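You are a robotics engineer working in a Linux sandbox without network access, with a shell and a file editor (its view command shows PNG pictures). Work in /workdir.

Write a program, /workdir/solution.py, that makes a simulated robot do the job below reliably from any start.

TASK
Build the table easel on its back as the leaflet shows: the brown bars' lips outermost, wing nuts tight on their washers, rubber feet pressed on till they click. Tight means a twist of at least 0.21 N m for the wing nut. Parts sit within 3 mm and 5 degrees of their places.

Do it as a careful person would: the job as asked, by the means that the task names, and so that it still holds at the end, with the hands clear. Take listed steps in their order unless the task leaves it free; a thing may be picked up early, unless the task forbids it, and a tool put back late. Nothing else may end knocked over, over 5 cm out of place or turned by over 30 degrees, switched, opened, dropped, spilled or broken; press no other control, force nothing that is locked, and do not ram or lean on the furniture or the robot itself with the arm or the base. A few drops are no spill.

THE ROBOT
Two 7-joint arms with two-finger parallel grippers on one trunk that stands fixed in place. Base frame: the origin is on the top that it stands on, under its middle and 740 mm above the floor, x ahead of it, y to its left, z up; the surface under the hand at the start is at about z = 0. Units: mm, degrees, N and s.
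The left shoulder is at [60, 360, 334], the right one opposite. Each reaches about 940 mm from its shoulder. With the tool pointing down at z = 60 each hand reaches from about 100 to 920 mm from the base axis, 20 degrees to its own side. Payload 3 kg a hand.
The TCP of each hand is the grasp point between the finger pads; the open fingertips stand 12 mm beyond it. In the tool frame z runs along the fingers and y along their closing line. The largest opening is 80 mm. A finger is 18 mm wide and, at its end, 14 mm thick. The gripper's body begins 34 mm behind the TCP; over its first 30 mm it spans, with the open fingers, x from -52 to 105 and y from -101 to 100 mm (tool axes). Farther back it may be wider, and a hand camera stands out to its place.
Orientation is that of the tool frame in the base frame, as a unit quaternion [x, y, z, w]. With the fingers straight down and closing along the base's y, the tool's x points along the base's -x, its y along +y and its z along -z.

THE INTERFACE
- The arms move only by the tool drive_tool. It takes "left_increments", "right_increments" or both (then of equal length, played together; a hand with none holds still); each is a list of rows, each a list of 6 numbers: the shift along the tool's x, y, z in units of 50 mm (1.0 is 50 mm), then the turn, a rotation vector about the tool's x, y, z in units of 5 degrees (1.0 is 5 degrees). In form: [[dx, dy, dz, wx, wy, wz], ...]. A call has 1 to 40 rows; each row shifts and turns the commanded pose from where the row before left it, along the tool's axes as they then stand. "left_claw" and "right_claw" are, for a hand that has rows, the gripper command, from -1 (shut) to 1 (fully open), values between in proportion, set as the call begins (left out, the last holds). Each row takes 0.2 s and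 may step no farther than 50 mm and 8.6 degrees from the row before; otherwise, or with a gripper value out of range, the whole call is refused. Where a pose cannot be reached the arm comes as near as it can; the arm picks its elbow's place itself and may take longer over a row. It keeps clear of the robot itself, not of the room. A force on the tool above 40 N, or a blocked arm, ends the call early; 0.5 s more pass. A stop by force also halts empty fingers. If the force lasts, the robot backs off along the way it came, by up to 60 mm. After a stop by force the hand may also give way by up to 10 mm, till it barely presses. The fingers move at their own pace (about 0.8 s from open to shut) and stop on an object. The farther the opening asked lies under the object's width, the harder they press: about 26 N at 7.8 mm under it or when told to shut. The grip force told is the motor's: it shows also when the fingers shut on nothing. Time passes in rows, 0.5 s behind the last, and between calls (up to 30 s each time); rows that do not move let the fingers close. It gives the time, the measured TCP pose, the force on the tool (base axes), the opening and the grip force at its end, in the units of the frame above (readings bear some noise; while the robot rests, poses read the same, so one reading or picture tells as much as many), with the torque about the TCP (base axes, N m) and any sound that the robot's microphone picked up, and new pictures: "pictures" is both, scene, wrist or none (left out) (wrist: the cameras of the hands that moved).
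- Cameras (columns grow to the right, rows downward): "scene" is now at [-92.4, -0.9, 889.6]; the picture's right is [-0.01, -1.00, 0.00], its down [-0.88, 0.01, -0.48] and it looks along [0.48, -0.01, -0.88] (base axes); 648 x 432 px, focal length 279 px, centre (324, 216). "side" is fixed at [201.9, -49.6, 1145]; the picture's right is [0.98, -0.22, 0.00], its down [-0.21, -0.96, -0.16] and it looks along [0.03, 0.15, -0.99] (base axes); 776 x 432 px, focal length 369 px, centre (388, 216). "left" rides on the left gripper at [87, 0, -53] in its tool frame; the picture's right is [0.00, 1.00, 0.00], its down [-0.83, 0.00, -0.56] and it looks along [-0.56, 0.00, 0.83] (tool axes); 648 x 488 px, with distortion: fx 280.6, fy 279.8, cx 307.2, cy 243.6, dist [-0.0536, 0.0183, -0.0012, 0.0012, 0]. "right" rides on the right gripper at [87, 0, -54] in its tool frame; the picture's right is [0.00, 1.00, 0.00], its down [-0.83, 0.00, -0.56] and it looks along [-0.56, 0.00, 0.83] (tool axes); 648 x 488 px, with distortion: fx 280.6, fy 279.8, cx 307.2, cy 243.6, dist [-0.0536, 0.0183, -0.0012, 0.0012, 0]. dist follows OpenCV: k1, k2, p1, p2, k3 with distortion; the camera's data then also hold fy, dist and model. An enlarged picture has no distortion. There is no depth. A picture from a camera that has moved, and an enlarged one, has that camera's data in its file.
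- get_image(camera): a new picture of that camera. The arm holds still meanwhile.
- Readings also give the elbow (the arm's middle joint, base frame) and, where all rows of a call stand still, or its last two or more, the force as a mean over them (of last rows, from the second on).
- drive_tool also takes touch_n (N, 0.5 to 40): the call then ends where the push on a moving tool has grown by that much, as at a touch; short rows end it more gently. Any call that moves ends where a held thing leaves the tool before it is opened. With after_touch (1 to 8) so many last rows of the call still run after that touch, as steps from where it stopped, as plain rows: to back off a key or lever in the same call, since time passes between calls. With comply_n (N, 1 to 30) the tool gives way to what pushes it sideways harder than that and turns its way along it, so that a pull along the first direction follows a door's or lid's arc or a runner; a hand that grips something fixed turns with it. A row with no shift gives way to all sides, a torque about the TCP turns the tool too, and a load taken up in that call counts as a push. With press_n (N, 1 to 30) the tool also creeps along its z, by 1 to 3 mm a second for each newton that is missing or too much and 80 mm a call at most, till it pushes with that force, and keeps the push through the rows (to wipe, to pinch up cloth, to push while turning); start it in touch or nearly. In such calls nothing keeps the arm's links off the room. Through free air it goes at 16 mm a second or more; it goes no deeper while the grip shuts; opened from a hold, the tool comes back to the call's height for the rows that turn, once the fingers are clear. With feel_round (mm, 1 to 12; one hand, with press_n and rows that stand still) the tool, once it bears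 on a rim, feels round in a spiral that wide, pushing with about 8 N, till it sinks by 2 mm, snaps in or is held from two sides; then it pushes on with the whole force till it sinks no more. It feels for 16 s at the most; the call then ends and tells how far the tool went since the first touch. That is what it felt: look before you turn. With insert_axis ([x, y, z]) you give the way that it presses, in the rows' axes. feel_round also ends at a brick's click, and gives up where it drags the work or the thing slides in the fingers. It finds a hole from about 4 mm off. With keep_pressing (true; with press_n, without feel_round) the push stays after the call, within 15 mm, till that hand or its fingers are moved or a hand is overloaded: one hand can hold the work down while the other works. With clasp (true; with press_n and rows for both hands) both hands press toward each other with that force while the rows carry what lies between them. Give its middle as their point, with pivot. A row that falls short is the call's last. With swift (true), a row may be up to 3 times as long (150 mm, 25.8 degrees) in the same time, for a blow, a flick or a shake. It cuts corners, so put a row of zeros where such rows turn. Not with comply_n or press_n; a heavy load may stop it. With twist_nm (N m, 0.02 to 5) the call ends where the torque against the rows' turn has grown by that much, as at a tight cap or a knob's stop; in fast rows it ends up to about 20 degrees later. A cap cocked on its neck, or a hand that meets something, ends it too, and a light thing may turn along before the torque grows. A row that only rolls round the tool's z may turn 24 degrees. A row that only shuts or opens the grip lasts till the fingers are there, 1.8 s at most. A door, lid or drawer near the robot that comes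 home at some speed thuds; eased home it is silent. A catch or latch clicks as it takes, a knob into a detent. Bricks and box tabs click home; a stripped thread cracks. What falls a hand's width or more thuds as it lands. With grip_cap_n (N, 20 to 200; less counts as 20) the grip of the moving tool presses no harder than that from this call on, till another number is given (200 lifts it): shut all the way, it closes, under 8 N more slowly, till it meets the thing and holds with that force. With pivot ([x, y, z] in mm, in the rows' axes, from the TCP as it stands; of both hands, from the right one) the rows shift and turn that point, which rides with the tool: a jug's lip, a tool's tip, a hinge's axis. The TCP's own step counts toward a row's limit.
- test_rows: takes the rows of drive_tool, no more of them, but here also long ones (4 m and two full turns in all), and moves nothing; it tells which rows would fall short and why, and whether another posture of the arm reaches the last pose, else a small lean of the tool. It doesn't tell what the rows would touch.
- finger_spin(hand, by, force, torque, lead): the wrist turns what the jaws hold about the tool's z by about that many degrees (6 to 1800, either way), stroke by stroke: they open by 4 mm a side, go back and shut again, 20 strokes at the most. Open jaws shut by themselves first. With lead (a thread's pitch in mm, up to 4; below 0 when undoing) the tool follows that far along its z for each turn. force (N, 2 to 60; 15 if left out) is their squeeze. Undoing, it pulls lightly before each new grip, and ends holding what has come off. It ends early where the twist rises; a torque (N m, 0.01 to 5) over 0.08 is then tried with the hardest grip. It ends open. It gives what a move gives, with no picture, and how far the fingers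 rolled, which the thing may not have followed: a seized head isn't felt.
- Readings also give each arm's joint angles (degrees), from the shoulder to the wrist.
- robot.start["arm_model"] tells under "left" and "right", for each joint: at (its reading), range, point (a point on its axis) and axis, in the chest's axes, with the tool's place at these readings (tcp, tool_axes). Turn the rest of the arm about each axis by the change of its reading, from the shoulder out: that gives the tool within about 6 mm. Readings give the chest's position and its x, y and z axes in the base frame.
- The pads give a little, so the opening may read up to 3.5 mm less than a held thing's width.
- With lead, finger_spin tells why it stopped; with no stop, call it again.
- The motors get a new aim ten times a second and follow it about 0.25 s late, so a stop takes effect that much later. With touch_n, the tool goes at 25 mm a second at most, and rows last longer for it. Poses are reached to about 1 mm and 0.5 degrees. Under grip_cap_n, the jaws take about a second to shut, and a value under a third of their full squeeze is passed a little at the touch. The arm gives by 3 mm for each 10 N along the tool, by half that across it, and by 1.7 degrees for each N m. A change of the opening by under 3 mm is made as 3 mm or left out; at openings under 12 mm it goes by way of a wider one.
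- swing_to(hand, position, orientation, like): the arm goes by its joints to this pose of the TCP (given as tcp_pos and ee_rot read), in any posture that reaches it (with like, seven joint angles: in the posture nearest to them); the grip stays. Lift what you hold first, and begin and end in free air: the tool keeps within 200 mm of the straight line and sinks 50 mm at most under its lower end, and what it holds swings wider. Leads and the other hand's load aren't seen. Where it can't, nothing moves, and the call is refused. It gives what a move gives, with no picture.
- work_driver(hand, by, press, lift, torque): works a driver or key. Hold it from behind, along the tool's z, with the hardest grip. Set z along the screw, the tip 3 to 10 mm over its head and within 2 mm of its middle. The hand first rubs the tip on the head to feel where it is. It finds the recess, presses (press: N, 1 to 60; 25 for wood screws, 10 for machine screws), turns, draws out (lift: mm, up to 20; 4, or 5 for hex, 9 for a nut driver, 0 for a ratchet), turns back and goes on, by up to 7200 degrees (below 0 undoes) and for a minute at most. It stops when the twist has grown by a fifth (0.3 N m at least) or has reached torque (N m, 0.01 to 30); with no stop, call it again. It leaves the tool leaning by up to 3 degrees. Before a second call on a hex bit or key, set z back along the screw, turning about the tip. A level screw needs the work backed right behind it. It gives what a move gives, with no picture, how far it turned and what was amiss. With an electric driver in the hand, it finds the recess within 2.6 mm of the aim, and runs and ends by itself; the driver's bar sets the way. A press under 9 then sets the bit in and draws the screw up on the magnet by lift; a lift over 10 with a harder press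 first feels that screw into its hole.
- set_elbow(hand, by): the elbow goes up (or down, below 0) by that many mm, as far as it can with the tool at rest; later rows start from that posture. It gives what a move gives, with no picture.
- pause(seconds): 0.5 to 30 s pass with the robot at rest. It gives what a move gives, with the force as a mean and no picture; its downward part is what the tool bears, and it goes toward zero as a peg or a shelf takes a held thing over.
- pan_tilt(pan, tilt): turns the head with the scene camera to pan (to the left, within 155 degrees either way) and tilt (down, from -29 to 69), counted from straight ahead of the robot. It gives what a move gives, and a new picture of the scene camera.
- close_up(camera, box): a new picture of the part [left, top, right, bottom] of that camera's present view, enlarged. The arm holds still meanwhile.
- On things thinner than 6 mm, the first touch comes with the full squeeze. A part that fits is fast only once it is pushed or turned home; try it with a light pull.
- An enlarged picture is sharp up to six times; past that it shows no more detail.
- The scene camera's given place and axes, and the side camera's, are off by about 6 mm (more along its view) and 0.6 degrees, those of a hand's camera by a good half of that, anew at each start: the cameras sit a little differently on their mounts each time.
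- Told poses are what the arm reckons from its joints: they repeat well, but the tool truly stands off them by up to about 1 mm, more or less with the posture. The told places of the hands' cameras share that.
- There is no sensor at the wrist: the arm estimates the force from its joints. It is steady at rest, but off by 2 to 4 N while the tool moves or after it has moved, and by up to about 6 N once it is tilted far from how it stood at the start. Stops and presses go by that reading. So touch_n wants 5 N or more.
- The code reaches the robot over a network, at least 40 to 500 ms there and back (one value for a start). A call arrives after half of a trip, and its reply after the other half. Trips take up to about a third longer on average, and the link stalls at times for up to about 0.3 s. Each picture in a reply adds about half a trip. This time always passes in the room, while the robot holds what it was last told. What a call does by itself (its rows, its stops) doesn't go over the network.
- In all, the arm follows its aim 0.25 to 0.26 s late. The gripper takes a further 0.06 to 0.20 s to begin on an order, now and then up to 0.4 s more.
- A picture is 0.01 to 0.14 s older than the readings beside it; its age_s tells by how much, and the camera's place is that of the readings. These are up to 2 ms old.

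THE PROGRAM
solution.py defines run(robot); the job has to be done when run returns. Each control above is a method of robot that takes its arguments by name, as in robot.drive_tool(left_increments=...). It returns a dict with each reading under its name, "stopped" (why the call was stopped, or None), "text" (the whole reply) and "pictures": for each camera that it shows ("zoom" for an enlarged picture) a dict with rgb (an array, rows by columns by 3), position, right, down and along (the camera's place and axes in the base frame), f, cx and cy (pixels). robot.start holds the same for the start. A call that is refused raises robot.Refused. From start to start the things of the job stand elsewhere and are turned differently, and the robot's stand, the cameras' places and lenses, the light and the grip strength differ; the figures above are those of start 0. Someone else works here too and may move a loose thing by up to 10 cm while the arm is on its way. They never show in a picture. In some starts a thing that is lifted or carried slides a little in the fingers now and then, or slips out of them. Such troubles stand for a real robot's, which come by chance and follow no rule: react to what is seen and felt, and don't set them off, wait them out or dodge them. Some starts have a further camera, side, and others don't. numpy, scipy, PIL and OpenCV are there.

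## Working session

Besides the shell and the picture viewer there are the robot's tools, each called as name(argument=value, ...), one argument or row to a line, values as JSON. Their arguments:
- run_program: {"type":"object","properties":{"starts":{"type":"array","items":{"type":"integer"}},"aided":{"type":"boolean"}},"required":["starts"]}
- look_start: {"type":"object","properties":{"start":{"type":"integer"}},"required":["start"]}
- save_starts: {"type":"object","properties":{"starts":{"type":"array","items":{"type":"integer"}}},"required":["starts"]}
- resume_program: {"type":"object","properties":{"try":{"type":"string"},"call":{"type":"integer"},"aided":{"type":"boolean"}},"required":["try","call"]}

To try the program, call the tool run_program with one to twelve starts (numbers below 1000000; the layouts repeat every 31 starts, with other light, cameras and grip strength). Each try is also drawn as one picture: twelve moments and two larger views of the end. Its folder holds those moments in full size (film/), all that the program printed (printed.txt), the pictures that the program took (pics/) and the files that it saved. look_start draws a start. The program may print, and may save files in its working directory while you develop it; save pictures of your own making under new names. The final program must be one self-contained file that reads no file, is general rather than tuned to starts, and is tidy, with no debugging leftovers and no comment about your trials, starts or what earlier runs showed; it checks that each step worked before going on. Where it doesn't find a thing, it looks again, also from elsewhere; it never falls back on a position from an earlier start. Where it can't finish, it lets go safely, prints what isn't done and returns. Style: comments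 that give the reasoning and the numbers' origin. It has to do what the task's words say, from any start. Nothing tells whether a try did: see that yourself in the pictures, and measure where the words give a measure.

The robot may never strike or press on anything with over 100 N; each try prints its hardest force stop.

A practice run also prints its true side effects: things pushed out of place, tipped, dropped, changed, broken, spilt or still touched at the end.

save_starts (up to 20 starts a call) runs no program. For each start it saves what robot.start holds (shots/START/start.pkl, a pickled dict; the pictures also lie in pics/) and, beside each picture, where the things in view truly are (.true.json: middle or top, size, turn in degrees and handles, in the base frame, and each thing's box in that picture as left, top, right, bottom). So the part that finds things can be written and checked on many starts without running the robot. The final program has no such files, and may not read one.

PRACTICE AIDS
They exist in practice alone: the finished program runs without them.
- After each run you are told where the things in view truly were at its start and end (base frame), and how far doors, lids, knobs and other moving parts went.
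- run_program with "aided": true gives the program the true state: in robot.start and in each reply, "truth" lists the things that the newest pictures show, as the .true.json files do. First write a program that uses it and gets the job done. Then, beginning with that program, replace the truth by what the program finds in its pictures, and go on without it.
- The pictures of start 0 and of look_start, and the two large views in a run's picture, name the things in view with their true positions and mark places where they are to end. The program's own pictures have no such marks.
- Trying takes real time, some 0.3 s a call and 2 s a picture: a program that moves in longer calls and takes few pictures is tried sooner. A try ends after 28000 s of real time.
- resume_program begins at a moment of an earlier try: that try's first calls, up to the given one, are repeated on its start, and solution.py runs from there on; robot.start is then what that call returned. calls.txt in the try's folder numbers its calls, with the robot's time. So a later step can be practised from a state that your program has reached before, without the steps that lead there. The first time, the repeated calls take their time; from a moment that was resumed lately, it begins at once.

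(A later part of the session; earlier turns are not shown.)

```bash
cd /workdir; cat src/e_space.py src/g_bench.py
```

```text
# ---------------------------------------------------------------- free space

MAP_CORNER, MAP_SIZE = np.array([-150, -1100]), np.array([1000, 2200])     # the table, in cells of 1 mm
MOST_AWKWARD = 7
# path lists the postures on the way through the poses; slack is how far they cut into the arms' usual distances.
Plan = namedtuple("Plan", "hand poses path cost slack", defaults=[0])


def skin(x0, x1, y0, y1, z0, z1, step):
    """Points all over a box."""
    ticks = [np.linspace(a, b, int(np.ceil((b - a) / step)) + 1) for a, b in ((x0, x1), (y0, y1), (z0, z1))]
    points = np.stack(np.meshgrid(*ticks), -1).reshape(-1, 3)
    return points[((points == (x0, y0, z0)) | (points == (x1, y1, z1))).any(1)]


@lru_cache(None)
def hand_points(opening):
    """Points on the fingers, the hand's body, the box behind it and the camera, in the tool frame."""
    points = [skin(-20, 20, -102, 102, -90, -33, 11), skin(-53, -20, -26, 26, -80, -44, 12),
              skin(66, 91, -23, 23, -80, -48, 12), skin(91, 105, -23, 23, -85, -66, 12)]
    for side in (1, -1):
        inner = opening / 2
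        finger = [skin(-9, 9, inner, inner + 14, -6, 12, 4.7), skin(-10, 10, inner + 8, inner + 20, -21, -13, 8),
                  skin(-11, 11, inner + 10, inner + 27, -33, -22, 8)]
        points += [part * (1, side, 1) for part in finger]
    return np.vstack(points)


def outward(hand, T):
    """The level direction from an arm's base toward T."""
    way = (T[:3, 3] - SHOULDER[hand]) * (1, 1, 0)
    return way / norm(way)


def parked(hand):
    """Where an idle hand waits: high, and out on its own side."""
    side = 1 if hand == "left" else -1
    return down((330, 590 * side, 400), 180 + 40 * side, 20)


@lru_cache(None)
def parked_posture(hand):
    q = solve_arm(hand, parked(hand))
    return q[awkwardness(q).argmin()]


class Space:
    """The room as the arms must respect it: a map of heights for what is low, faces for what is tall.

    Under a map of heights a hand that is clear somewhere is clear all the way up from there, so
    hands come and go straight up and down.
    """

    def __init__(self, heights=None, tall=()):
        self.heights = np.zeros(MAP_SIZE, np.uint8) if heights is None else heights
        self.tall = list(tall)

    def plus(self, solids, margin=1):
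        heights = self.heights.copy()
        for corners in solids:
            cells = corners[:, :2] - MAP_CORNER
            low = np.clip(cells.min(0) - margin - 2, 0, MAP_SIZE - 1).astype(int)
            high = np.clip(cells.max(0) + margin + 3, low + 1, MAP_SIZE).astype(int)
            top = np.uint8(np.clip(np.ceil(corners[:, 2].max()), 0, 255))
            window = heights[low[0]:high[0], low[1]:high[1]]
            np.maximum(window, stencil(window.shape, [cells - low], margin) * top, out=window)
        return Space(heights, self.tall)

    def height(self, points):
        cells = np.clip((points[..., :2] - MAP_CORNER + 0.5).astype(int), 0, MAP_SIZE - 1)
        return self.heights[cells[..., 0], cells[..., 1]]

    def off_tall(self, points):
        """How far, at least, each point is from all tall things."""
        apart = np.full(points.shape[:-1], 1e3)
        for faces in self.tall:
            apart = np.minimum(apart, (points @ faces[:, :3].T + faces[:, 3]).max(-1))
        return apart

    def headroom(self, poses, points, margin=10):
        """For each pose, how high these points of it stand over what is under them; -1000 by a tall thing."""
        poses = np.reshape(poses, (-1, 4, 4))
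        placed = points @ poses[:, :3, :3].transpose(0, 2, 1) + poses[:, None, :3, 3]
        room = (placed[..., 2] - self.height(placed)).min(1)
        return np.where(self.off_tall(placed).min(1) > margin, room, -1e3)

    def admits(self, hand, q, beside=None, slack=0):
        """Which postures keep the arm off itself, the other arm (in the posture beside) and the room.

        The gaps are those from which on the robot's own guard always lets an arm pass; up to 16 mm nearer
        it may, and else it only stops the arm short.
        """
        q = np.atleast_2d(q)
        balls, radii = arm_balls(link_frames(hand, q)), BALL_AT[:, 3]
        other = arm_balls(link_frames(OTHER[hand], parked_posture(OTHER[hand]) if beside is None else beside))
        root, moving, outer, links = BALL_LINK < 2, BALL_LINK > 1, BALL_LINK > 3, (BALL_LINK > 1) & (BALL_LINK < 7)
        guarded = radii + np.where(BALL_LINK == 7, 30, 10)      # it keeps the hand farther off the arms' bases
        return (((q >= RANGE[:, 0]) & (q <= RANGE[:, 1])).all(1)
                & (gap(balls[:, outer], guarded[outer], balls[:, root], radii[root]) > 15 - slack)
                & (gap(balls[:, moving], guarded[moving], PLINTHS[:, :3], PLINTHS[:, 3]) > 12 - slack)
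                & (gap(balls[:, moving], radii[moving], POST[:, :3], POST[:, 3]) > 12 - slack)
                & (gap(balls[:, moving], radii[moving], other, radii) > 44 - slack)
                & ((self.off_tall(balls[:, links]) - radii[links]).min(1) > 12 - min(slack, 4))
                & ((balls[:, links, 2] - radii[links] - self.height(balls[:, links])).min(1) > 15 - min(slack, 4)))

    def postures(self, hand, T, beside=None, slack=0):
        """Up to five admitted postures that reach T, plainest first and no two alike."""
        q = solve_arm(hand, T)
        q = q[awkwardness(q) < MOST_AWKWARD]
        cost = awkwardness(q) + shakiness(q)
        q = q[cost.argsort()][:(cost < MOST_AWKWARD).sum()]
        unlike = []
        while len(q) and len(unlike) < 14:
            unlike.append(q[0])
            q = q[abs(q - q[0]).max(1) > 11]
        return np.array(unlike)[self.admits(hand, unlike, beside, slack)][:5] if unlike else q

    def takes(self, tool, opening):
        """Whether there is room for a hand."""
        return self.headroom(tool, hand_points(round(opening)))[0] > -0.1

    def plan(self, hand, poses, key=-1, beside=None, slack=0):
        """A plan for rows through these poses, with the posture chosen at poses[key]; or None."""
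        key %= len(poses)
        best = None
        for start in self.postures(hand, poses[key], beside, slack):
            if best and best.cost < awkwardness(start) + shakiness(start)[0] + 0.7:
                break
            path = np.vstack([glide(hand, start, poses[:key][::-1])[::-1], glide(hand, start, poses[key + 1:])])
            cost = (awkwardness(path) + shakiness(path)).max()
            if cost < (best.cost if best else MOST_AWKWARD) and self.admits(hand, path, beside, slack).all():
                best = Plan(hand, list(poses), path, cost, slack)
        return best


# ---------------------------------------------------------------- what lies where

# Each hand surveys from 400 mm up, over the leaflets. Tilted by 27 degrees at x = 380, its camera sees the table
# from the robot's plinths to the wall; the second row of stations is for what the fingers or a leaflet hid.
STATIONS = [(380, {"left": (560, 330, 100), "right": (-130, -360, -590, -800)}),
            (540, {"right": (-245, -475, -705, -15), "left": (215, 445)})]
LIKELY = 0.55       # a lower score is not taken for a part
CELL = 4
GRID = np.dstack([*np.indices(MAP_SIZE // CELL), np.zeros(MAP_SIZE // CELL)]) * CELL + (*MAP_CORNER + CELL / 2, 0)
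ROBOT_FEET = [lathe([(r + 2, 0), (r + 2, z + r)], shift(x, y)) for x, y, z, r in np.vstack([PLINTHS, POST[:2]])]


def footprint(solids, grow=0, size=GRID.shape[:2]):
    return stencil(size, [(corners[:, :2] - MAP_CORNER) / CELL - 0.5 for corners in solids], grow)


def chart(mat, parts):
    """The lasting obstacles, and the mask of the table, from the cells where the mat and where parts were seen."""
    labels, _ = ndimage.label(cv2.morphologyEx(mat, cv2.MORPH_OPEN, disc(4)))
    wide = np.isin(labels, 1 + np.flatnonzero(np.bincount(labels.ravel())[1:] > 1500))
    table = stencil(mat.shape, [np.argwhere(wide)])
    far, left = GRID[table > 0].max(0)[:2]
    tall = [np.array([(-1, 0, 0, far)]), np.array([(0, -1, 0, left)])]      # the walls, a little beyond the mat

    # A leaflet is a rectangle without mat that has mat before it and beside it.
    covered, size = 1 - mat, (120, 150)
    origin = shift(*MAP_CORNER + (35 * CELL, 75 * CELL))
    for _ in range(3):
        found = []
        for yaw in range(-30, 31, 2):
            T = origin @ turn("z", yaw)
            inside = footprint([carry(T, TENT)], size=size)
            beside = footprint([carry(T, block(-14, 90, -224, 224, 0, 0))], size=size) > inside
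            score, at = slide(np.pad(covered, ((0, 0), (0, 75)), constant_values=1), inside, beside)
            found.append((score, shift(*at * CELL) @ T))
        score, T = max(found, key=lambda find: find[0])
        note("tent", round(score, 2), T[:2, 3], heading(T[:, 0]))  #DBG
        if score < 0.68:
            break
        tall.append(ConvexHull(carry(T, TENT)).equations)
        covered[footprint([carry(T, TENT)], 3) > 0] = 0
    # Whatever else hides the mat, the robot's own feet aside, is taken to be about as high as it is wide.
    clutter = covered & cv2.erode(table, disc(2)) & ~parts & ~footprint(ROBOT_FEET, 8)
    heights = np.zeros(mat.shape, np.uint8)
    for radius, height in ((0, 22), (4, 60), (7, 150), (23, 255)):
        heights[cv2.dilate(cv2.erode(clutter, disc(radius)), disc(1.4 * radius + 1)) > 0] = height
    return Space(heights.repeat(CELL, 0).repeat(CELL, 1), tall).plus(ROBOT_FEET), table.repeat(CELL, 0).repeat(CELL, 1)


class Part:
    def __init__(self, kind, shape, T, score=1.0):
        self.kind, self.shape, self.T, self.score = kind, shape, T, score

    def at(self, T):
        return Part(self.kind, self.shape, T, self.score)

    @property
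    def middle(self):
        return carry(self.T, self.shape.middle)

    @property
    def solids(self):
        return self.shape.at(self.T)

    @property
    def rolled(self):
        """Whether this is a stick that does not lie on its broad side."""
        return self.kind in STICKS and abs(roll_of(self.T)) > 25

    @property
    def sure(self):
        """True parts score from 0.78, shiny ones from 0.68; a black paint pan scores up to 0.72 as a foot."""
        return self.score > (0.66 if self.kind in ("washer", "nut") else 0.76)


class Bench:
    """What is known of the table: the lasting obstacles and the loose parts."""

    def __init__(self, link):
        self.arms = link.arms
        self.parts, self.kit = [], dict(KIT)    # kit counts what should lie about
        self.shapes = dict(SHAPES)              # the frame's grows as the easel is built
        self.table, self.board_way = None, np.zeros(2)
        self.mat_seen, self.parts_seen = np.zeros((2, *GRID.shape[:2]), np.uint8)
        # Till the first survey, anything ahead may be as tall as a leaflet.
        self.room = Space().plus([np.array(block(350, 850, -1100, 1100, 0, 255))])

    def of_kind(self, kind):
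        return [part for part in self.parts if part.kind == kind]

    def lacks(self, kind):
        return sum(part.sure for part in self.of_kind(kind)) < self.kit.get(kind, 0)

    def solids(self, without=()):
        return [solid for part in self.parts if part not in without for solid in part.solids]

    def space(self, *without):
        return self.room.plus(self.solids(without))

    def on_table(self, points):
        cells = np.clip((points[:, :2] - MAP_CORNER).astype(int), 0, MAP_SIZE - 1)
        return self.table[cells[:, 0], cells[:, 1]].all()

    def supports(self, view, point, kind):
        """Where a small part that shows at this point may rest: on its perch, on the board or on the mat."""
        def at(level):
            return view.ground(view.project(point), level + SHAPES[kind].middle[2]) - (0, 0, SHAPES[kind].middle[2])

        if kind not in ("washer", "nut", "foot"):
            return [np.r_[point[:2], 0]]
        for board in self.of_kind("board"):
            if kind == "washer" and norm(carry(board.T, PERCHES) - at(PERCH_TOP)).min() < 10:
                return [at(PERCH_TOP)]
            beyond = (abs(carry(inv(board.T), at(BOARD_TOP))[:2]) - (100, 70)).max()
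            if beyond < 12:
                return [at(BOARD_TOP)] + [at(0)] * int(beyond > -12)
        return [at(0)]

    def make_out(self, view, shapes, point, reach, others):
        """The Part of one of these shapes that a close view shows near point, among the other parts; or None."""
        view.known = [solid for part in others if part.kind in WOOD for solid in part.solids]
        beds = Space().plus([solid for part in others for solid, ink in zip(part.solids, part.shape.inks) if ink in ("wood", "board")], 0)
        seen = max((identify(view, shapes, rest, reach, beds) for rest in self.supports(view, point, next(iter(shapes)))),
                   key=lambda seen: seen.score)
        tag(view, "clue", kinds=list(shapes), point=point, reach=reach, kind=seen.kind, T0=seen.T, T1=seen.T, score=seen.score, count=len(self.shapes["frame"].solids))  #DBG
        note("seen", list(shapes), np.round(point), round(reach), seen.kind, round(seen.score, 2), *([] if seen.T is None else [round(lean(seen.T)), seen.T[:3, 3], round(heading(seen.T[:, 2]))]), level=1 if seen.score > 0.4 else 2)  #DBG
        if seen.score < LIKELY:
            return None
        T = seen.T
        if seen.kind == "board":
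            # The board's outline is the same end for end; the washers show on which side the perches are.
            def washers(T):
                spots = carry(T, PERCHES[:, None] + [(6, 0, 1.6), (-6, 0, 1.6)])
                return sample(view.inked("grey"), view.project(spots)).sum() + 0.3 * T[:2, 0] @ self.board_way
            T = max((T, T @ turn("z", 180)), key=washers)
            self.board_way = T[:2, 0]
        elif seen.kind == "washer":
            T = flat(*T[:3, 3], heading(self.board_way))
        return Part(seen.kind, self.shapes[seen.kind], T, seen.score)

    def candidates(self, ink, radius, least):
        """The shapes, by kind, that a blob of this ink and radius may show at least this share of."""
        return {kind: shape for kind, shape in self.shapes.items()
                if shape.colour == ink and (self.lacks(kind) or kind == "foot")
                and (least if kind in STICKS else 0.45) < radius / shape.radius < (2.2 if kind in WOOD else 1.9)}

    def scan(self, arm, within, least):
        """Take in the whole view, and look closely at each unknown blob within that far to the side."""
        view, tried = arm.look(), []
        if arm.mat is None:
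            arm.mat = view.mat = mat_colour(view.rgb)
            if arm.mat is None:
                return
        tag(view, "station")  #DBG
        for _ in range(40):
            sure = [part for part in self.parts if part.sure]
            for ink, blob in clues(view, [solid for part in sure if part.kind != "board" for solid in part.solids]):
                outline = view.ground(np.argwhere(blob)[:, ::-1], 10)
                centre, radius = cv2.minEnclosingCircle(outline[:, :2].astype(np.float32))
                # The height of a small part is not known before the board is.
                shapes = self.candidates(ink, radius, least) if ink in ("board", "wood") or least < 0.5 or not self.lacks("board") else None
                if shapes and abs(centre[1] - view.T[1, 3]) < within and all(norm(np.subtract(centre, c)) > 3 for c in tried):
                    break
            else:
                break
            tried.append(centre)
            unseen = max(max(shape.radius for shape in shapes.values()) - radius, 0)
            close = arm.look((*centre, 10), radius + 15 + unseen)
            close.blob = outline
            part = self.make_out(close, shapes, (*centre, 10), 8 + max(radius / 2, unseen), sure)
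            if part:
                rivals = [other for other in self.parts if other.shape.colour == part.shape.colour
                          and norm(other.middle - part.middle) < max(10, 0 if other.sure else part.shape.radius / 3)]
                if all(part.score > other.score for other in rivals):
                    self.parts = [other for other in self.parts if other not in rivals] + [part]
        pixels = view.project(GRID)
        green = cv2.erode(view.inked("mat") * (1 - view.paint(view.hiders, 4)), disc(1))
        self.mat_seen |= (sample(green, pixels) > 0.5) & view.inside(pixels)
        self.parts_seen |= footprint([solid for part in self.parts if part.sure for solid in part.solids], 4)

    def survey(self):
        """Look over the whole table afresh, till the kit is complete."""
        space = self.space()
        self.parts, self.mat_seen[:], self.parts_seen[:] = [], 0, 0
        for arm in self.arms.values():
            arm.go(at_least(arm.aim, 400))
        for row, (x, stations) in enumerate(STATIONS):
            for hand, y in [(hand, y) for hand in stations for y in stations[hand]]:
                # Stations at the right end are left out where no mat has been seen so far out.
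                on_table = y > -500 or self.mat_seen[GRID[..., 1] < y + 100].sum() > 100
                plan = on_table and (row == 0 or any(map(self.lacks, KIT))) and space.plan(hand, [down((x, y, 400), 180, 27)])
                if plan:
                    arm = self.arms[hand]
                    arm.travel(space, plan)
                    if arm.mount is MOUNT:
                        arm.calibrate()
                    self.scan(arm, 260, 0.25 if row else 0.5)
            self.room, self.table = chart(self.mat_seen, self.parts_seen | footprint(self.solids(), 4))
            space = self.space()
            if not any(map(self.lacks, KIT)):
                break

    def search(self, point):
        """Look again at everything within 150 mm of this point from above, with an empty hand, and from elsewhere if need be."""
        space = self.space()
        hands = sorted((hand for hand in HANDS if self.arms[hand].load is None), key=lambda hand: norm(SHOULDER[hand] - point))
        stale = [part for part in self.parts if norm((part.middle - point)[:2]) < 150]
        for ahead, aside in ((60, 0), (130, 110), (130, -110)):
            poses = [down((x, point[1] + aside, z), 180, 27) for z in (260, 330, 400) for x in (point[0] + ahead, 380)]
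            plan = next(filter(None, (space.plan(hand, [T]) for T in poses for hand in hands)), None)
            if plan:
                arm = self.arms[plan.hand]
                arm.travel(space, plan)
                arm.grip(80)
                self.parts = [part for part in self.parts if part not in stale]
                self.scan(arm, 400, 0.25)
                if not any(self.lacks(kind) for kind in KIT if kind not in [arm.load.kind for arm in self.arms.values() if arm.load]):
                    break
        self.room, self.table = chart(self.mat_seen, self.parts_seen | footprint(self.solids(), 4))

    def measure(self, arm, part, view=None):
        """Look again where a part lies. Raises Trouble if it is gone."""
        view, seen = view or arm.look(part.middle, part.shape.radius + 15), None
        if part.kind in WOOD:
            T, support = refine(view, part.shape, part.T, np.array([10, 10, 0, 0, 0, 3.0]))
            seen = Part(part.kind, part.shape, T, max(part.score, 0.8)) if support > (0.56 if part.kind == "frame" else 0.7) else None
            tag(view, "locate", kind=part.kind, T0=part.T, T1=T, score=support, count=len(part.shape.solids))  #DBG
            note("locate", part.kind, "%.2f" % support, carry(T, part.shape.middle) - part.middle)  #DBG
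        others = [other for other in self.parts if other is not part and other.sure]
        seen = seen or self.make_out(view, {part.kind: part.shape}, part.middle, 15, others)
        if not seen or (part.kind == "foot" and not seen.sure):
            self.parts.remove(part)
            raise Trouble(f"the {part.kind} was not where it had been", part.middle)
        part.T, part.score = seen.T, seen.score

    def locate(self, arm, part, view=None):
        """As measure, and raises Trouble if the plans made for the part are void."""
        before = part.at(part.T)
        self.measure(arm, part, view)
        if norm(part.middle - before.middle) > 15 or abs(lean(part.T) - lean(before.T)) > 20:
            raise Trouble(f"the {part.kind} had been moved")
```

```bash
cd /workdir; cat src/h_grasp.py
```

```text
# ---------------------------------------------------------------- grasps

# held is the part's pose in the tool frame; width is the opening that the fingers should stop at.
# Only a firm grasp places the part in the fingers well enough to fit it.
Grasp = namedtuple("Grasp", "tool held opening width cost firm")
# Close to the table the hand can tilt this far before its camera or its body touches.
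TILT_RANGE = (-36, 55)
TILTS = (0, 20, -20, 36, -36, 54)
# Where each piece of wood may be taken, along its x and nearest to its balance first, and its width there.
WOOD_GRIPS = {"frame": ((0, -25, 25), 22), "mast": ((20, 60, -20, 100, -60), 20), "leg": ((0, -35, 35, -70, 70), 18),
              "ledge": ((0, 30, -30, 62, -62), 24), "bar": ((0, 20, -20), 24)}


def tip_depth(tilt):
    """How far the fingertips' lowest corner is under the TCP."""
    return 12 * np.cos(np.radians(tilt)) + 9 * abs(np.sin(np.radians(tilt)))


def pinch(point, tips, yaw, tilt):
    """The tool over point, with the fingertips' lowest corner at the height tips.

    Past a tilt of 37 degrees that corner would lie ahead of the point, so the tool stands back.
    """
    back = max(0, 12 * np.sin(np.radians(tilt)) - 9 * np.cos(np.radians(tilt)))
    return flat(*point[:2], tips + tip_depth(tilt), yaw) @ down((-back, 0, 0), 0, tilt)


def squared_to(T, tool):
    """The pose of a round part, turned about its own axis so that its y lies along the closing line."""
    return T @ turn("z", heading(T[:3, :3].T @ tool[:3, 1]) - 90)


def pinches(part):
    """(tool, the part's pose, width, cost) for each way to take a part as it lies."""
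    T, floor = part.T, carry(part.T, part.shape.corners)[:, 2].min()
    if part.kind in WOOD:
        spots, width = WOOD_GRIPS[part.kind]
        for (rank, x), yaw, tilt in itertools.product(enumerate(spots), () if part.rolled else (0, 180), TILTS):
            yield T @ pinch((x, 0), 2, yaw, tilt), T, width, 0.4 * rank + (tilt / 22) ** 2
    elif part.kind == "washer":
        # The fingers close along the row of perches, and reach 3 mm under the washer if there is room.
        perched = floor > BOARD_TOP + 4
        for yaw, tilt in itertools.product(range(0, 360, 30), (0, 12, -12, 24, -24, 36, -36) if perched else (0,)):
            tool = pinch(part.middle, floor - (3 + abs(tilt) / 12) * perched, heading(T[:, 0]) + yaw, tilt)
            yield tool, squared_to(T, tool), 17, 2 * abs(np.cos(np.radians(yaw))) * perched + abs(tilt) / 8
    elif part.kind == "nut" and abs(T[2, 1]) < 0.55:
        # By the boss, with the wings between the pads.
        boss = carry(T, (0, 0, NUT_BOSS / 2))
        for side, tilt in itertools.product((90, -90), TILTS):
            tool = pinch(boss, max(boss[2] - 2, floor + 1), heading(T[:, 1]) + side, tilt)
            yield tool, T, 12, np.degrees(np.arccos(np.clip(-tool[:3, 2] @ T[:3, 2], -1, 1))) / 10
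    elif part.kind == "nut":
        # A nut on its side is taken by the wings' tips, with the fingers square to the wings.
        for tilt in (-28, -36, -20):
            yield pinch(carry(T, (0, 0, 13)), floor, heading(T[:, 2]), tilt), T, 31, abs(tilt + 28) / 8
    elif 45 < lean(T) < 135:
        # A lying foot: the pads stay 4 mm behind its mouth, so as to stay off the leg's shoulder.
        for tilt in TILTS:
            ahead = 9 * np.cos(np.radians(tilt)) + 12 * max(np.sin(np.radians(tilt)), 0)
            tool = pinch(carry(T, (0, 0, 4 + ahead)), floor + 2, heading(-T[:, 2]), tilt)
            yield tool, squared_to(T, tool), 16, abs(tilt - 30) / 20
    else:
        # A standing foot is taken with the hand tilted fully one way, so that it lies level at full tilt the other way.
        for yaw, tilt in itertools.product(range(0, 360, 30), TILTS):
            tool = pinch(part.middle, floor + 4.5, yaw, tilt)
            yield tool, squared_to(T, tool), 16, abs(tilt) / 40


def makeshifts(part):
    """As pinches, for a part in a cramped place or on its side: holds that will do to bring it out into the open."""
    T, shape = part.T, part.shape
    if part.kind in STICKS:
        holds = [(shape.middle + (share * (shape.radius - 12), 0, 0), yaw, 2, 2 * abs(share))
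                 for share in np.linspace(-1, 1, 9) for yaw in (0, 180)]
        holds += [((0, 8, 0), yaw, PLY + 2, 1) for yaw in (90, 270) if part.kind == "bar" and not part.rolled]     # by its lip's ends
    elif part.kind in ("nut", "foot"):
        # From any side; a part that stands may also be taken high up, with the fingertips over the board's edge.
        holds = [(shape.middle, yaw, lift, (yaw % 90 > 0) + lift / 10)
                 for yaw in range(0, 360, 15) for lift in (1, BOARD_TOP + 2)[:1 + (abs(T[2, 2]) > 0.95)]]
    else:
        holds = []
    for point, yaw, lift, cost in holds:
        way = flat(*carry(T, point)[:2], 0, heading(T[:, 0 if abs(T[2, 0]) < 0.5 else 1]) + yaw)
        slab = carry(inv(way) @ T, shape.cloud)
        slab = slab[abs(slab[:, 0]) < 9.5]              # what comes between the pads
        tips = slab[:, 2].min() + lift
        across = slab[slab[:, 2] > tips + 2, 1]
        width = round(np.ptp(across)) if len(across) else 0
        # The hand can also stand aside, and draw the part in with one finger.
        for side, tilt in itertools.product((0, 1, -1) if width > (8 if lift < 3 else 16) else (), TILTS):
            aside = side * (70 - width) // 2
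            tool = pinch(carry(way, (0, (across.min() + across.max()) / 2 + aside, 0)), tips, heading(way[:, 0]), tilt)
            yield tool, shift(*aside * way[:3, 1]) @ T, width + 2 * abs(aside), cost + abs(tilt) / 25 + 3 * abs(side)


def grasps(part, space, firm=True):
    """The ways to take a part that there is room for, plainest first; with the fingers well open if they can be."""
    found = []
    for tool, T, width, cost in (pinches if firm else makeshifts)(part):
        room = next((room for room in (16, 9) if width + room <= 80 and space.takes(raised(tool, 1), width + room)), None)
        if room:
            found.append(Grasp(tool, inv(tool) @ T, width + room, width, cost + (16 - room) / 5, firm))
    return sorted(found, key=lambda grasp: grasp.cost)


@lru_cache(None)
def sample_loads(kind):
    """How a part that lies in its plain way will sit in the hand, to plan for steps ahead."""
    if kind is None:
        return [None]
    part = Part(kind, SHAPES[kind], shift(z=PERCH_TOP * (kind == "washer")))
    tilts = (-36, 54) if kind == "foot" else (0, 0) if kind in WOOD else (0,)
    found = grasps(part, Space())
    return [part.at([grasp.held for grasp in found if abs(grasp.tool[2, 0] - np.sin(np.radians(tilt))) < 0.01][index * (tilt == 0)])
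            for index, tilt in enumerate(tilts)]


def landing(load, T):
    """The tool's pose that sets its load down as at T, as nearly as the hand can tilt; None if the load would topple."""
    wanted = T @ inv(load.T)
    yaw = heading(wanted[:, 1]) + 90
    along = flat(0, 0, 0, yaw)[:3, 0]
    tilt = np.clip(np.degrees(np.arctan2(wanted[:3, 2] @ along, -wanted[2, 2])), *TILT_RANGE)
    tool = down((0, 0, 0), yaw, tilt)
    part = load.at(tool @ load.T)
    # A nut rights itself from 47 degrees, where its weight passes over the boss's rim.
    if norm(untwist(inv(T) @ part.T)[3:]) > (40 if load.kind == "nut" else 12):
        return None
    lowest = min(carry(part.T, part.shape.corners)[:, 2].min(), -tip_depth(tilt))
    return shift(*(load.at(T).middle - part.middle)[:2], -lowest) @ tool


Pick = namedtuple("Pick", "part grasp plan cost")


class Handler:
    """Takes parts up and sets them down, with whichever hand can."""

    def __init__(self, link, bench):
        self.arms, self.bench = link.arms, bench
        self.tries = 0          # how often the step in hand has failed

    def whim(self):
        """A random addition to a plan's cost, so that what keeps failing is tried in other ways."""
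        return CHANCE.random() * 1.5 * self.tries

    def picks(self, part, useful=lambda hand, load: True, space=None, firm=True):
        """The picks that there is room for and that an arm can reach, plainest first."""
        space = space or self.bench.space()
        hands = sorted(HANDS, key=lambda hand: norm(SHOULDER[hand] - part.middle))
        for slack, grasp, hand in itertools.product((0,) if firm else (0, 4, 8, 12, 16), grasps(part, space, firm), hands):
            # From the hover the camera sees the part past the fingertips; a lowered camera needs more height.
            tool = grasp.tool
            ways = [[raised(tool, 100 if part.kind in WOOD or tool[2, 0] < -0.1 else 52), tool]]
            # Close to its own base an arm has no room to hover, and comes in from farther out.
            outside = shift(*70 * outward(hand, tool)) @ raised(tool, 100)
            if not firm and space.takes(raised(outside, -50), grasp.opening):
                ways.append([outside, raised(tool, 56), tool])
            if useful(hand, part.at(grasp.held)):
                plan = next(filter(None, (space.plan(hand, poses, slack=slack) for poses in ways)), None)
                if plan:
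                    yield Pick(part, grasp, plan, grasp.cost + plan.cost + slack / 2)

    def close_on(self, arm, tool, least, most):
        """Lower the open fingers to tool and shut them on something of a width in that range."""
        # Where the fingertips have to go right down to the table, they feel for it.
        skim = carry(tool, hand_points(0))[:, 2].min() < 0.8
        arm.sink(raised(tool, -4 * skim), 7, 4)
        if arm.pose[2, 3] > tool[2, 3] + 2.5:
            raise Trouble("something was in the fingers' way", tool[:3, 3])
        if skim:
            arm.aim = arm.pose
            arm.rise(0.5)
        arm.grip(0)
        note("grip", arm.opening, least, most, (arm.pose - tool)[:3, 3])  #DBG
        if not least < arm.opening < most:
            raise Trouble("the fingers did not close on the part as they should", tool[:3, 3])

    def take(self, pick):
        """Carry out a pick; gives the arm, with the part lifted."""
        def unlike(grasp):
            return norm(untwist(inv(pick.grasp.tool) @ grasp.tool)) + abs(grasp.opening - pick.grasp.opening) / 4

        part, arm = pick.part, self.arms[pick.plan.hand]
        arm.travel(self.bench.space(), pick.plan)
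        arm.grip(pick.grasp.opening)
        self.bench.locate(arm, part)
        grasp = min(grasps(part, self.bench.space(), pick.grasp.firm), key=unlike, default=None)
        if not grasp or unlike(grasp) > 20:
            raise Trouble(f"the {part.kind} lies otherwise than it seemed")
        bend = [raised(grasp.tool, 56)] * (len(pick.plan.poses) > 2)
        arm.go(*bend, raised(grasp.tool, 30), opening=grasp.opening)
        self.close_on(arm, grasp.tool, grasp.width - 3.5 if grasp.firm else 2, grasp.width + 3.5)
        # The fingers centre and square the part; only the tool's misses along x and z remain.
        miss = (inv(arm.pose) @ grasp.tool)[:3, 3]
        arm.load = part.at(shift(miss[0], 0, miss[2]) @ grasp.held)
        if part.kind in WOOD:
            # Wood that someone has moved along its length since the last look fills the fingers just the same.
            held, support = arm.measure_load(arm.look(carry(arm.pose, (30, 0, 0)), 300), (10, 3, 1, 1, 1.5, 2), (5, 3, 1.5, 0.8))
            if support < 0.45:
                arm.load = None
                raise Trouble(f"the {part.kind} does not sit in the fingers as it should", part.middle)
            arm.load.T = held
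        self.bench.parts.remove(part)
        away = bend + pick.plan.poses[:1] if bend else [at_least(arm.aim, LOW)]
        arm.go(*[raised(arm.aim, by) for by in (6, 13, 22)], *away, step=20)
        return arm

    def hold(self, frame, plan):
        """Grip one of the easel's sticks at the plan's last pose, and stay there."""
        arm, grip = self.arms[plan.hand], inv(frame.T) @ plan.poses[-1]
        arm.travel(self.bench.space(), plan)
        arm.grip(34)
        self.bench.locate(arm, frame)
        arm.go(raised(frame.T @ grip, 30))
        self.close_on(arm, frame.T @ grip, 15, 22)
        arm.anchored = True
        return arm

    def drop_plan(self, space, hand, load, T):
        tool = landing(load, T)
        if tool is not None and space.takes(raised(tool, 1), 50):
            return space.plan(hand, [at_least(raised(tool, 40), LOW), tool])
        return None

    def set_down(self, arm, plan, T):
        """Lower an arm's load till it touches, let go, and look how it has come to lie."""
        arm.travel(self.bench.space(), plan)
        tool, part = plan.poses[-1], arm.load.at(T)
        arm.go(raised(tool, 36))
        # A load that hangs askew touches early; some more push brings it level, or at least no harm.
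        if arm.sink(raised(tool, 6), 7):
            arm.sink(tool, 10, 2)
        else:
            arm.sink(raised(tool, -4), 6, 1.7)
        note("set down", part.kind, (arm.pose - tool)[:3, 3])  #DBG
        arm.aim = arm.pose
        arm.let_go()
        self.bench.parts.append(part)
        arm.go(at_least(raised(arm.aim, 40), LOW + 20), step=15)
        self.bench.measure(arm, part)

    def free_poses(self, part, near, rests=None):
        """Poses on the mat with room for a part and the fingers round it, nearest to a point first."""
        space = self.bench.space(part)
        rests = [part.shape.resting(rest) for rest in rests or [np.eye(4)] + [turn("y", 87), turn("y", -87)] * (part.kind == "foot")]
        ring = np.vstack([carry(rests[0], part.shape.cloud) * (1, 1, 0) + step for step in lathe([(28, 0)], sides=8)])
        spots = np.array(list(itertools.product(range(210, 470, 40), range(-800, 600, 40)))) + CHANCE.uniform(-20, 20, 2)
        for spot_xy, yaw in itertools.product(spots[norm(spots - near[:2]).argsort()], range(0, 360, 45)):
            T = flat(*spot_xy, 0, yaw)
            if self.bench.on_table(carry(T, ring)) and space.headroom(T, ring)[0] >= 0:
                yield from (T @ rest for rest in rests)

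    def move(self, part, poses, wanted=lambda T: True):
        """Move a part to the first of these poses that is wanted and that a hand can bring it to. Tells whether it did."""
        def lands(_, load):
            return any(landing(load, T) is not None for T in poses[:3])

        space, poses = self.bench.space(part), list(itertools.islice(poses, 600))
        picks = list(itertools.islice(self.picks(part, lands), 10)) or list(itertools.islice(self.picks(part, lands, firm=False), 10))
        picks.sort(key=lambda pick: pick.cost + self.whim())
        for T in poses if picks else ():
            plans = ((pick, self.drop_plan(space, pick.plan.hand, part.at(pick.grasp.held), T)) for pick in picks)
            pick, plan = next(((pick, plan) for pick, plan in plans if plan), (None, None))
            if plan and wanted(T):
                note("move", part.kind, pick.plan.hand, T[:3, 3], heading(T[:, 0]), "" if pick.grasp.firm else "makeshift %d/%d slack %d" % (pick.grasp.width, np.degrees(np.arcsin(pick.grasp.tool[2, 0])), pick.plan.slack))  #DBG
                arm = self.take(pick)
                self.set_down(arm, self.drop_plan(space, arm.hand, arm.load, T) or plan, T)
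                return True
        return False

    def put_aside(self, arm):
        """Set down whatever an arm carries, at the nearest free spot: in its plain way, or else as it is held."""
        space = self.bench.space()
        for rests in (None, *[[rest] for rest in RESTS[arm.load.kind][1:]], [turn("x", roll_of(arm.aim @ arm.load.T))]):
            for T in itertools.islice(self.free_poses(arm.load, arm.aim[:3, 3], rests), 400):
                plan = self.drop_plan(space, arm.hand, arm.load, T)
                if plan:
                    return self.set_down(arm, plan, T)
        raise Trouble("there was no room to set a part down")

    def sweep_plan(self, part):
        """A plan to tip a stick that lies on its side back on its broad side, with the inside of one open finger."""
        space, corners = self.bench.space(part), carry(part.T, part.shape.corners)
        along = flat(0, 0, 0, heading(part.T[:, 0]))
        push = along[:3, 1] * np.sign(roll_of(part.T))
        if space.headroom([shift(*by * push) @ part.T for by in (0, 15, 30)], part.shape.cloud).min() < -1:
            return None
        # The lip of a bar that lies on its outer side would swing up against a finger in the middle.
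        clear = {"ledge": 56, "bar": 23}.get(part.kind, 0) * (roll_of(part.T) < 0)
        behind = ((part.middle - corners) @ push).max()
        for x, yaw, tilt, hand in itertools.product(CHANCE.permutation([clear, -clear]), (0, 180), TILTS[:3], HANDS):
            point = part.middle + x * along[:3, 0] + (36 - behind) * push
            start = pinch(point, corners[:, 2].max() - 4, heading(along[:, 0]) + yaw, tilt)
            end = shift(*(2 * behind + 12) * push) @ start
            plan = space.takes(start, 80) and space.takes(end, 80) and space.plan(hand, [raised(start, 90), start, end, raised(end, 70)], 1)
            if plan:
                return plan
        return None

    def topple(self, part):
        """Tip a stick over, if there is room to. Tells whether there was."""
        plan = self.sweep_plan(part)
        if plan:
            arm, before = self.arms[plan.hand], part.middle
            note("move", "topple " + part.kind, plan.hand, part.middle, roll_of(part.T))  #DBG
            arm.travel(self.bench.space(), plan)
            arm.grip(80)
            self.bench.locate(arm, part)
            _, start, end, above = (shift(*part.middle - before) @ T for T in plan.poses)
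            arm.go(raised(start, 25))
            if arm.sink(start, 7) or arm.sink(end, 8):
                raise Trouble("something was in the fingers' way", part.middle)
            arm.go(above, step=15)
            self.bench.search(part.middle)
        return bool(plan)
```

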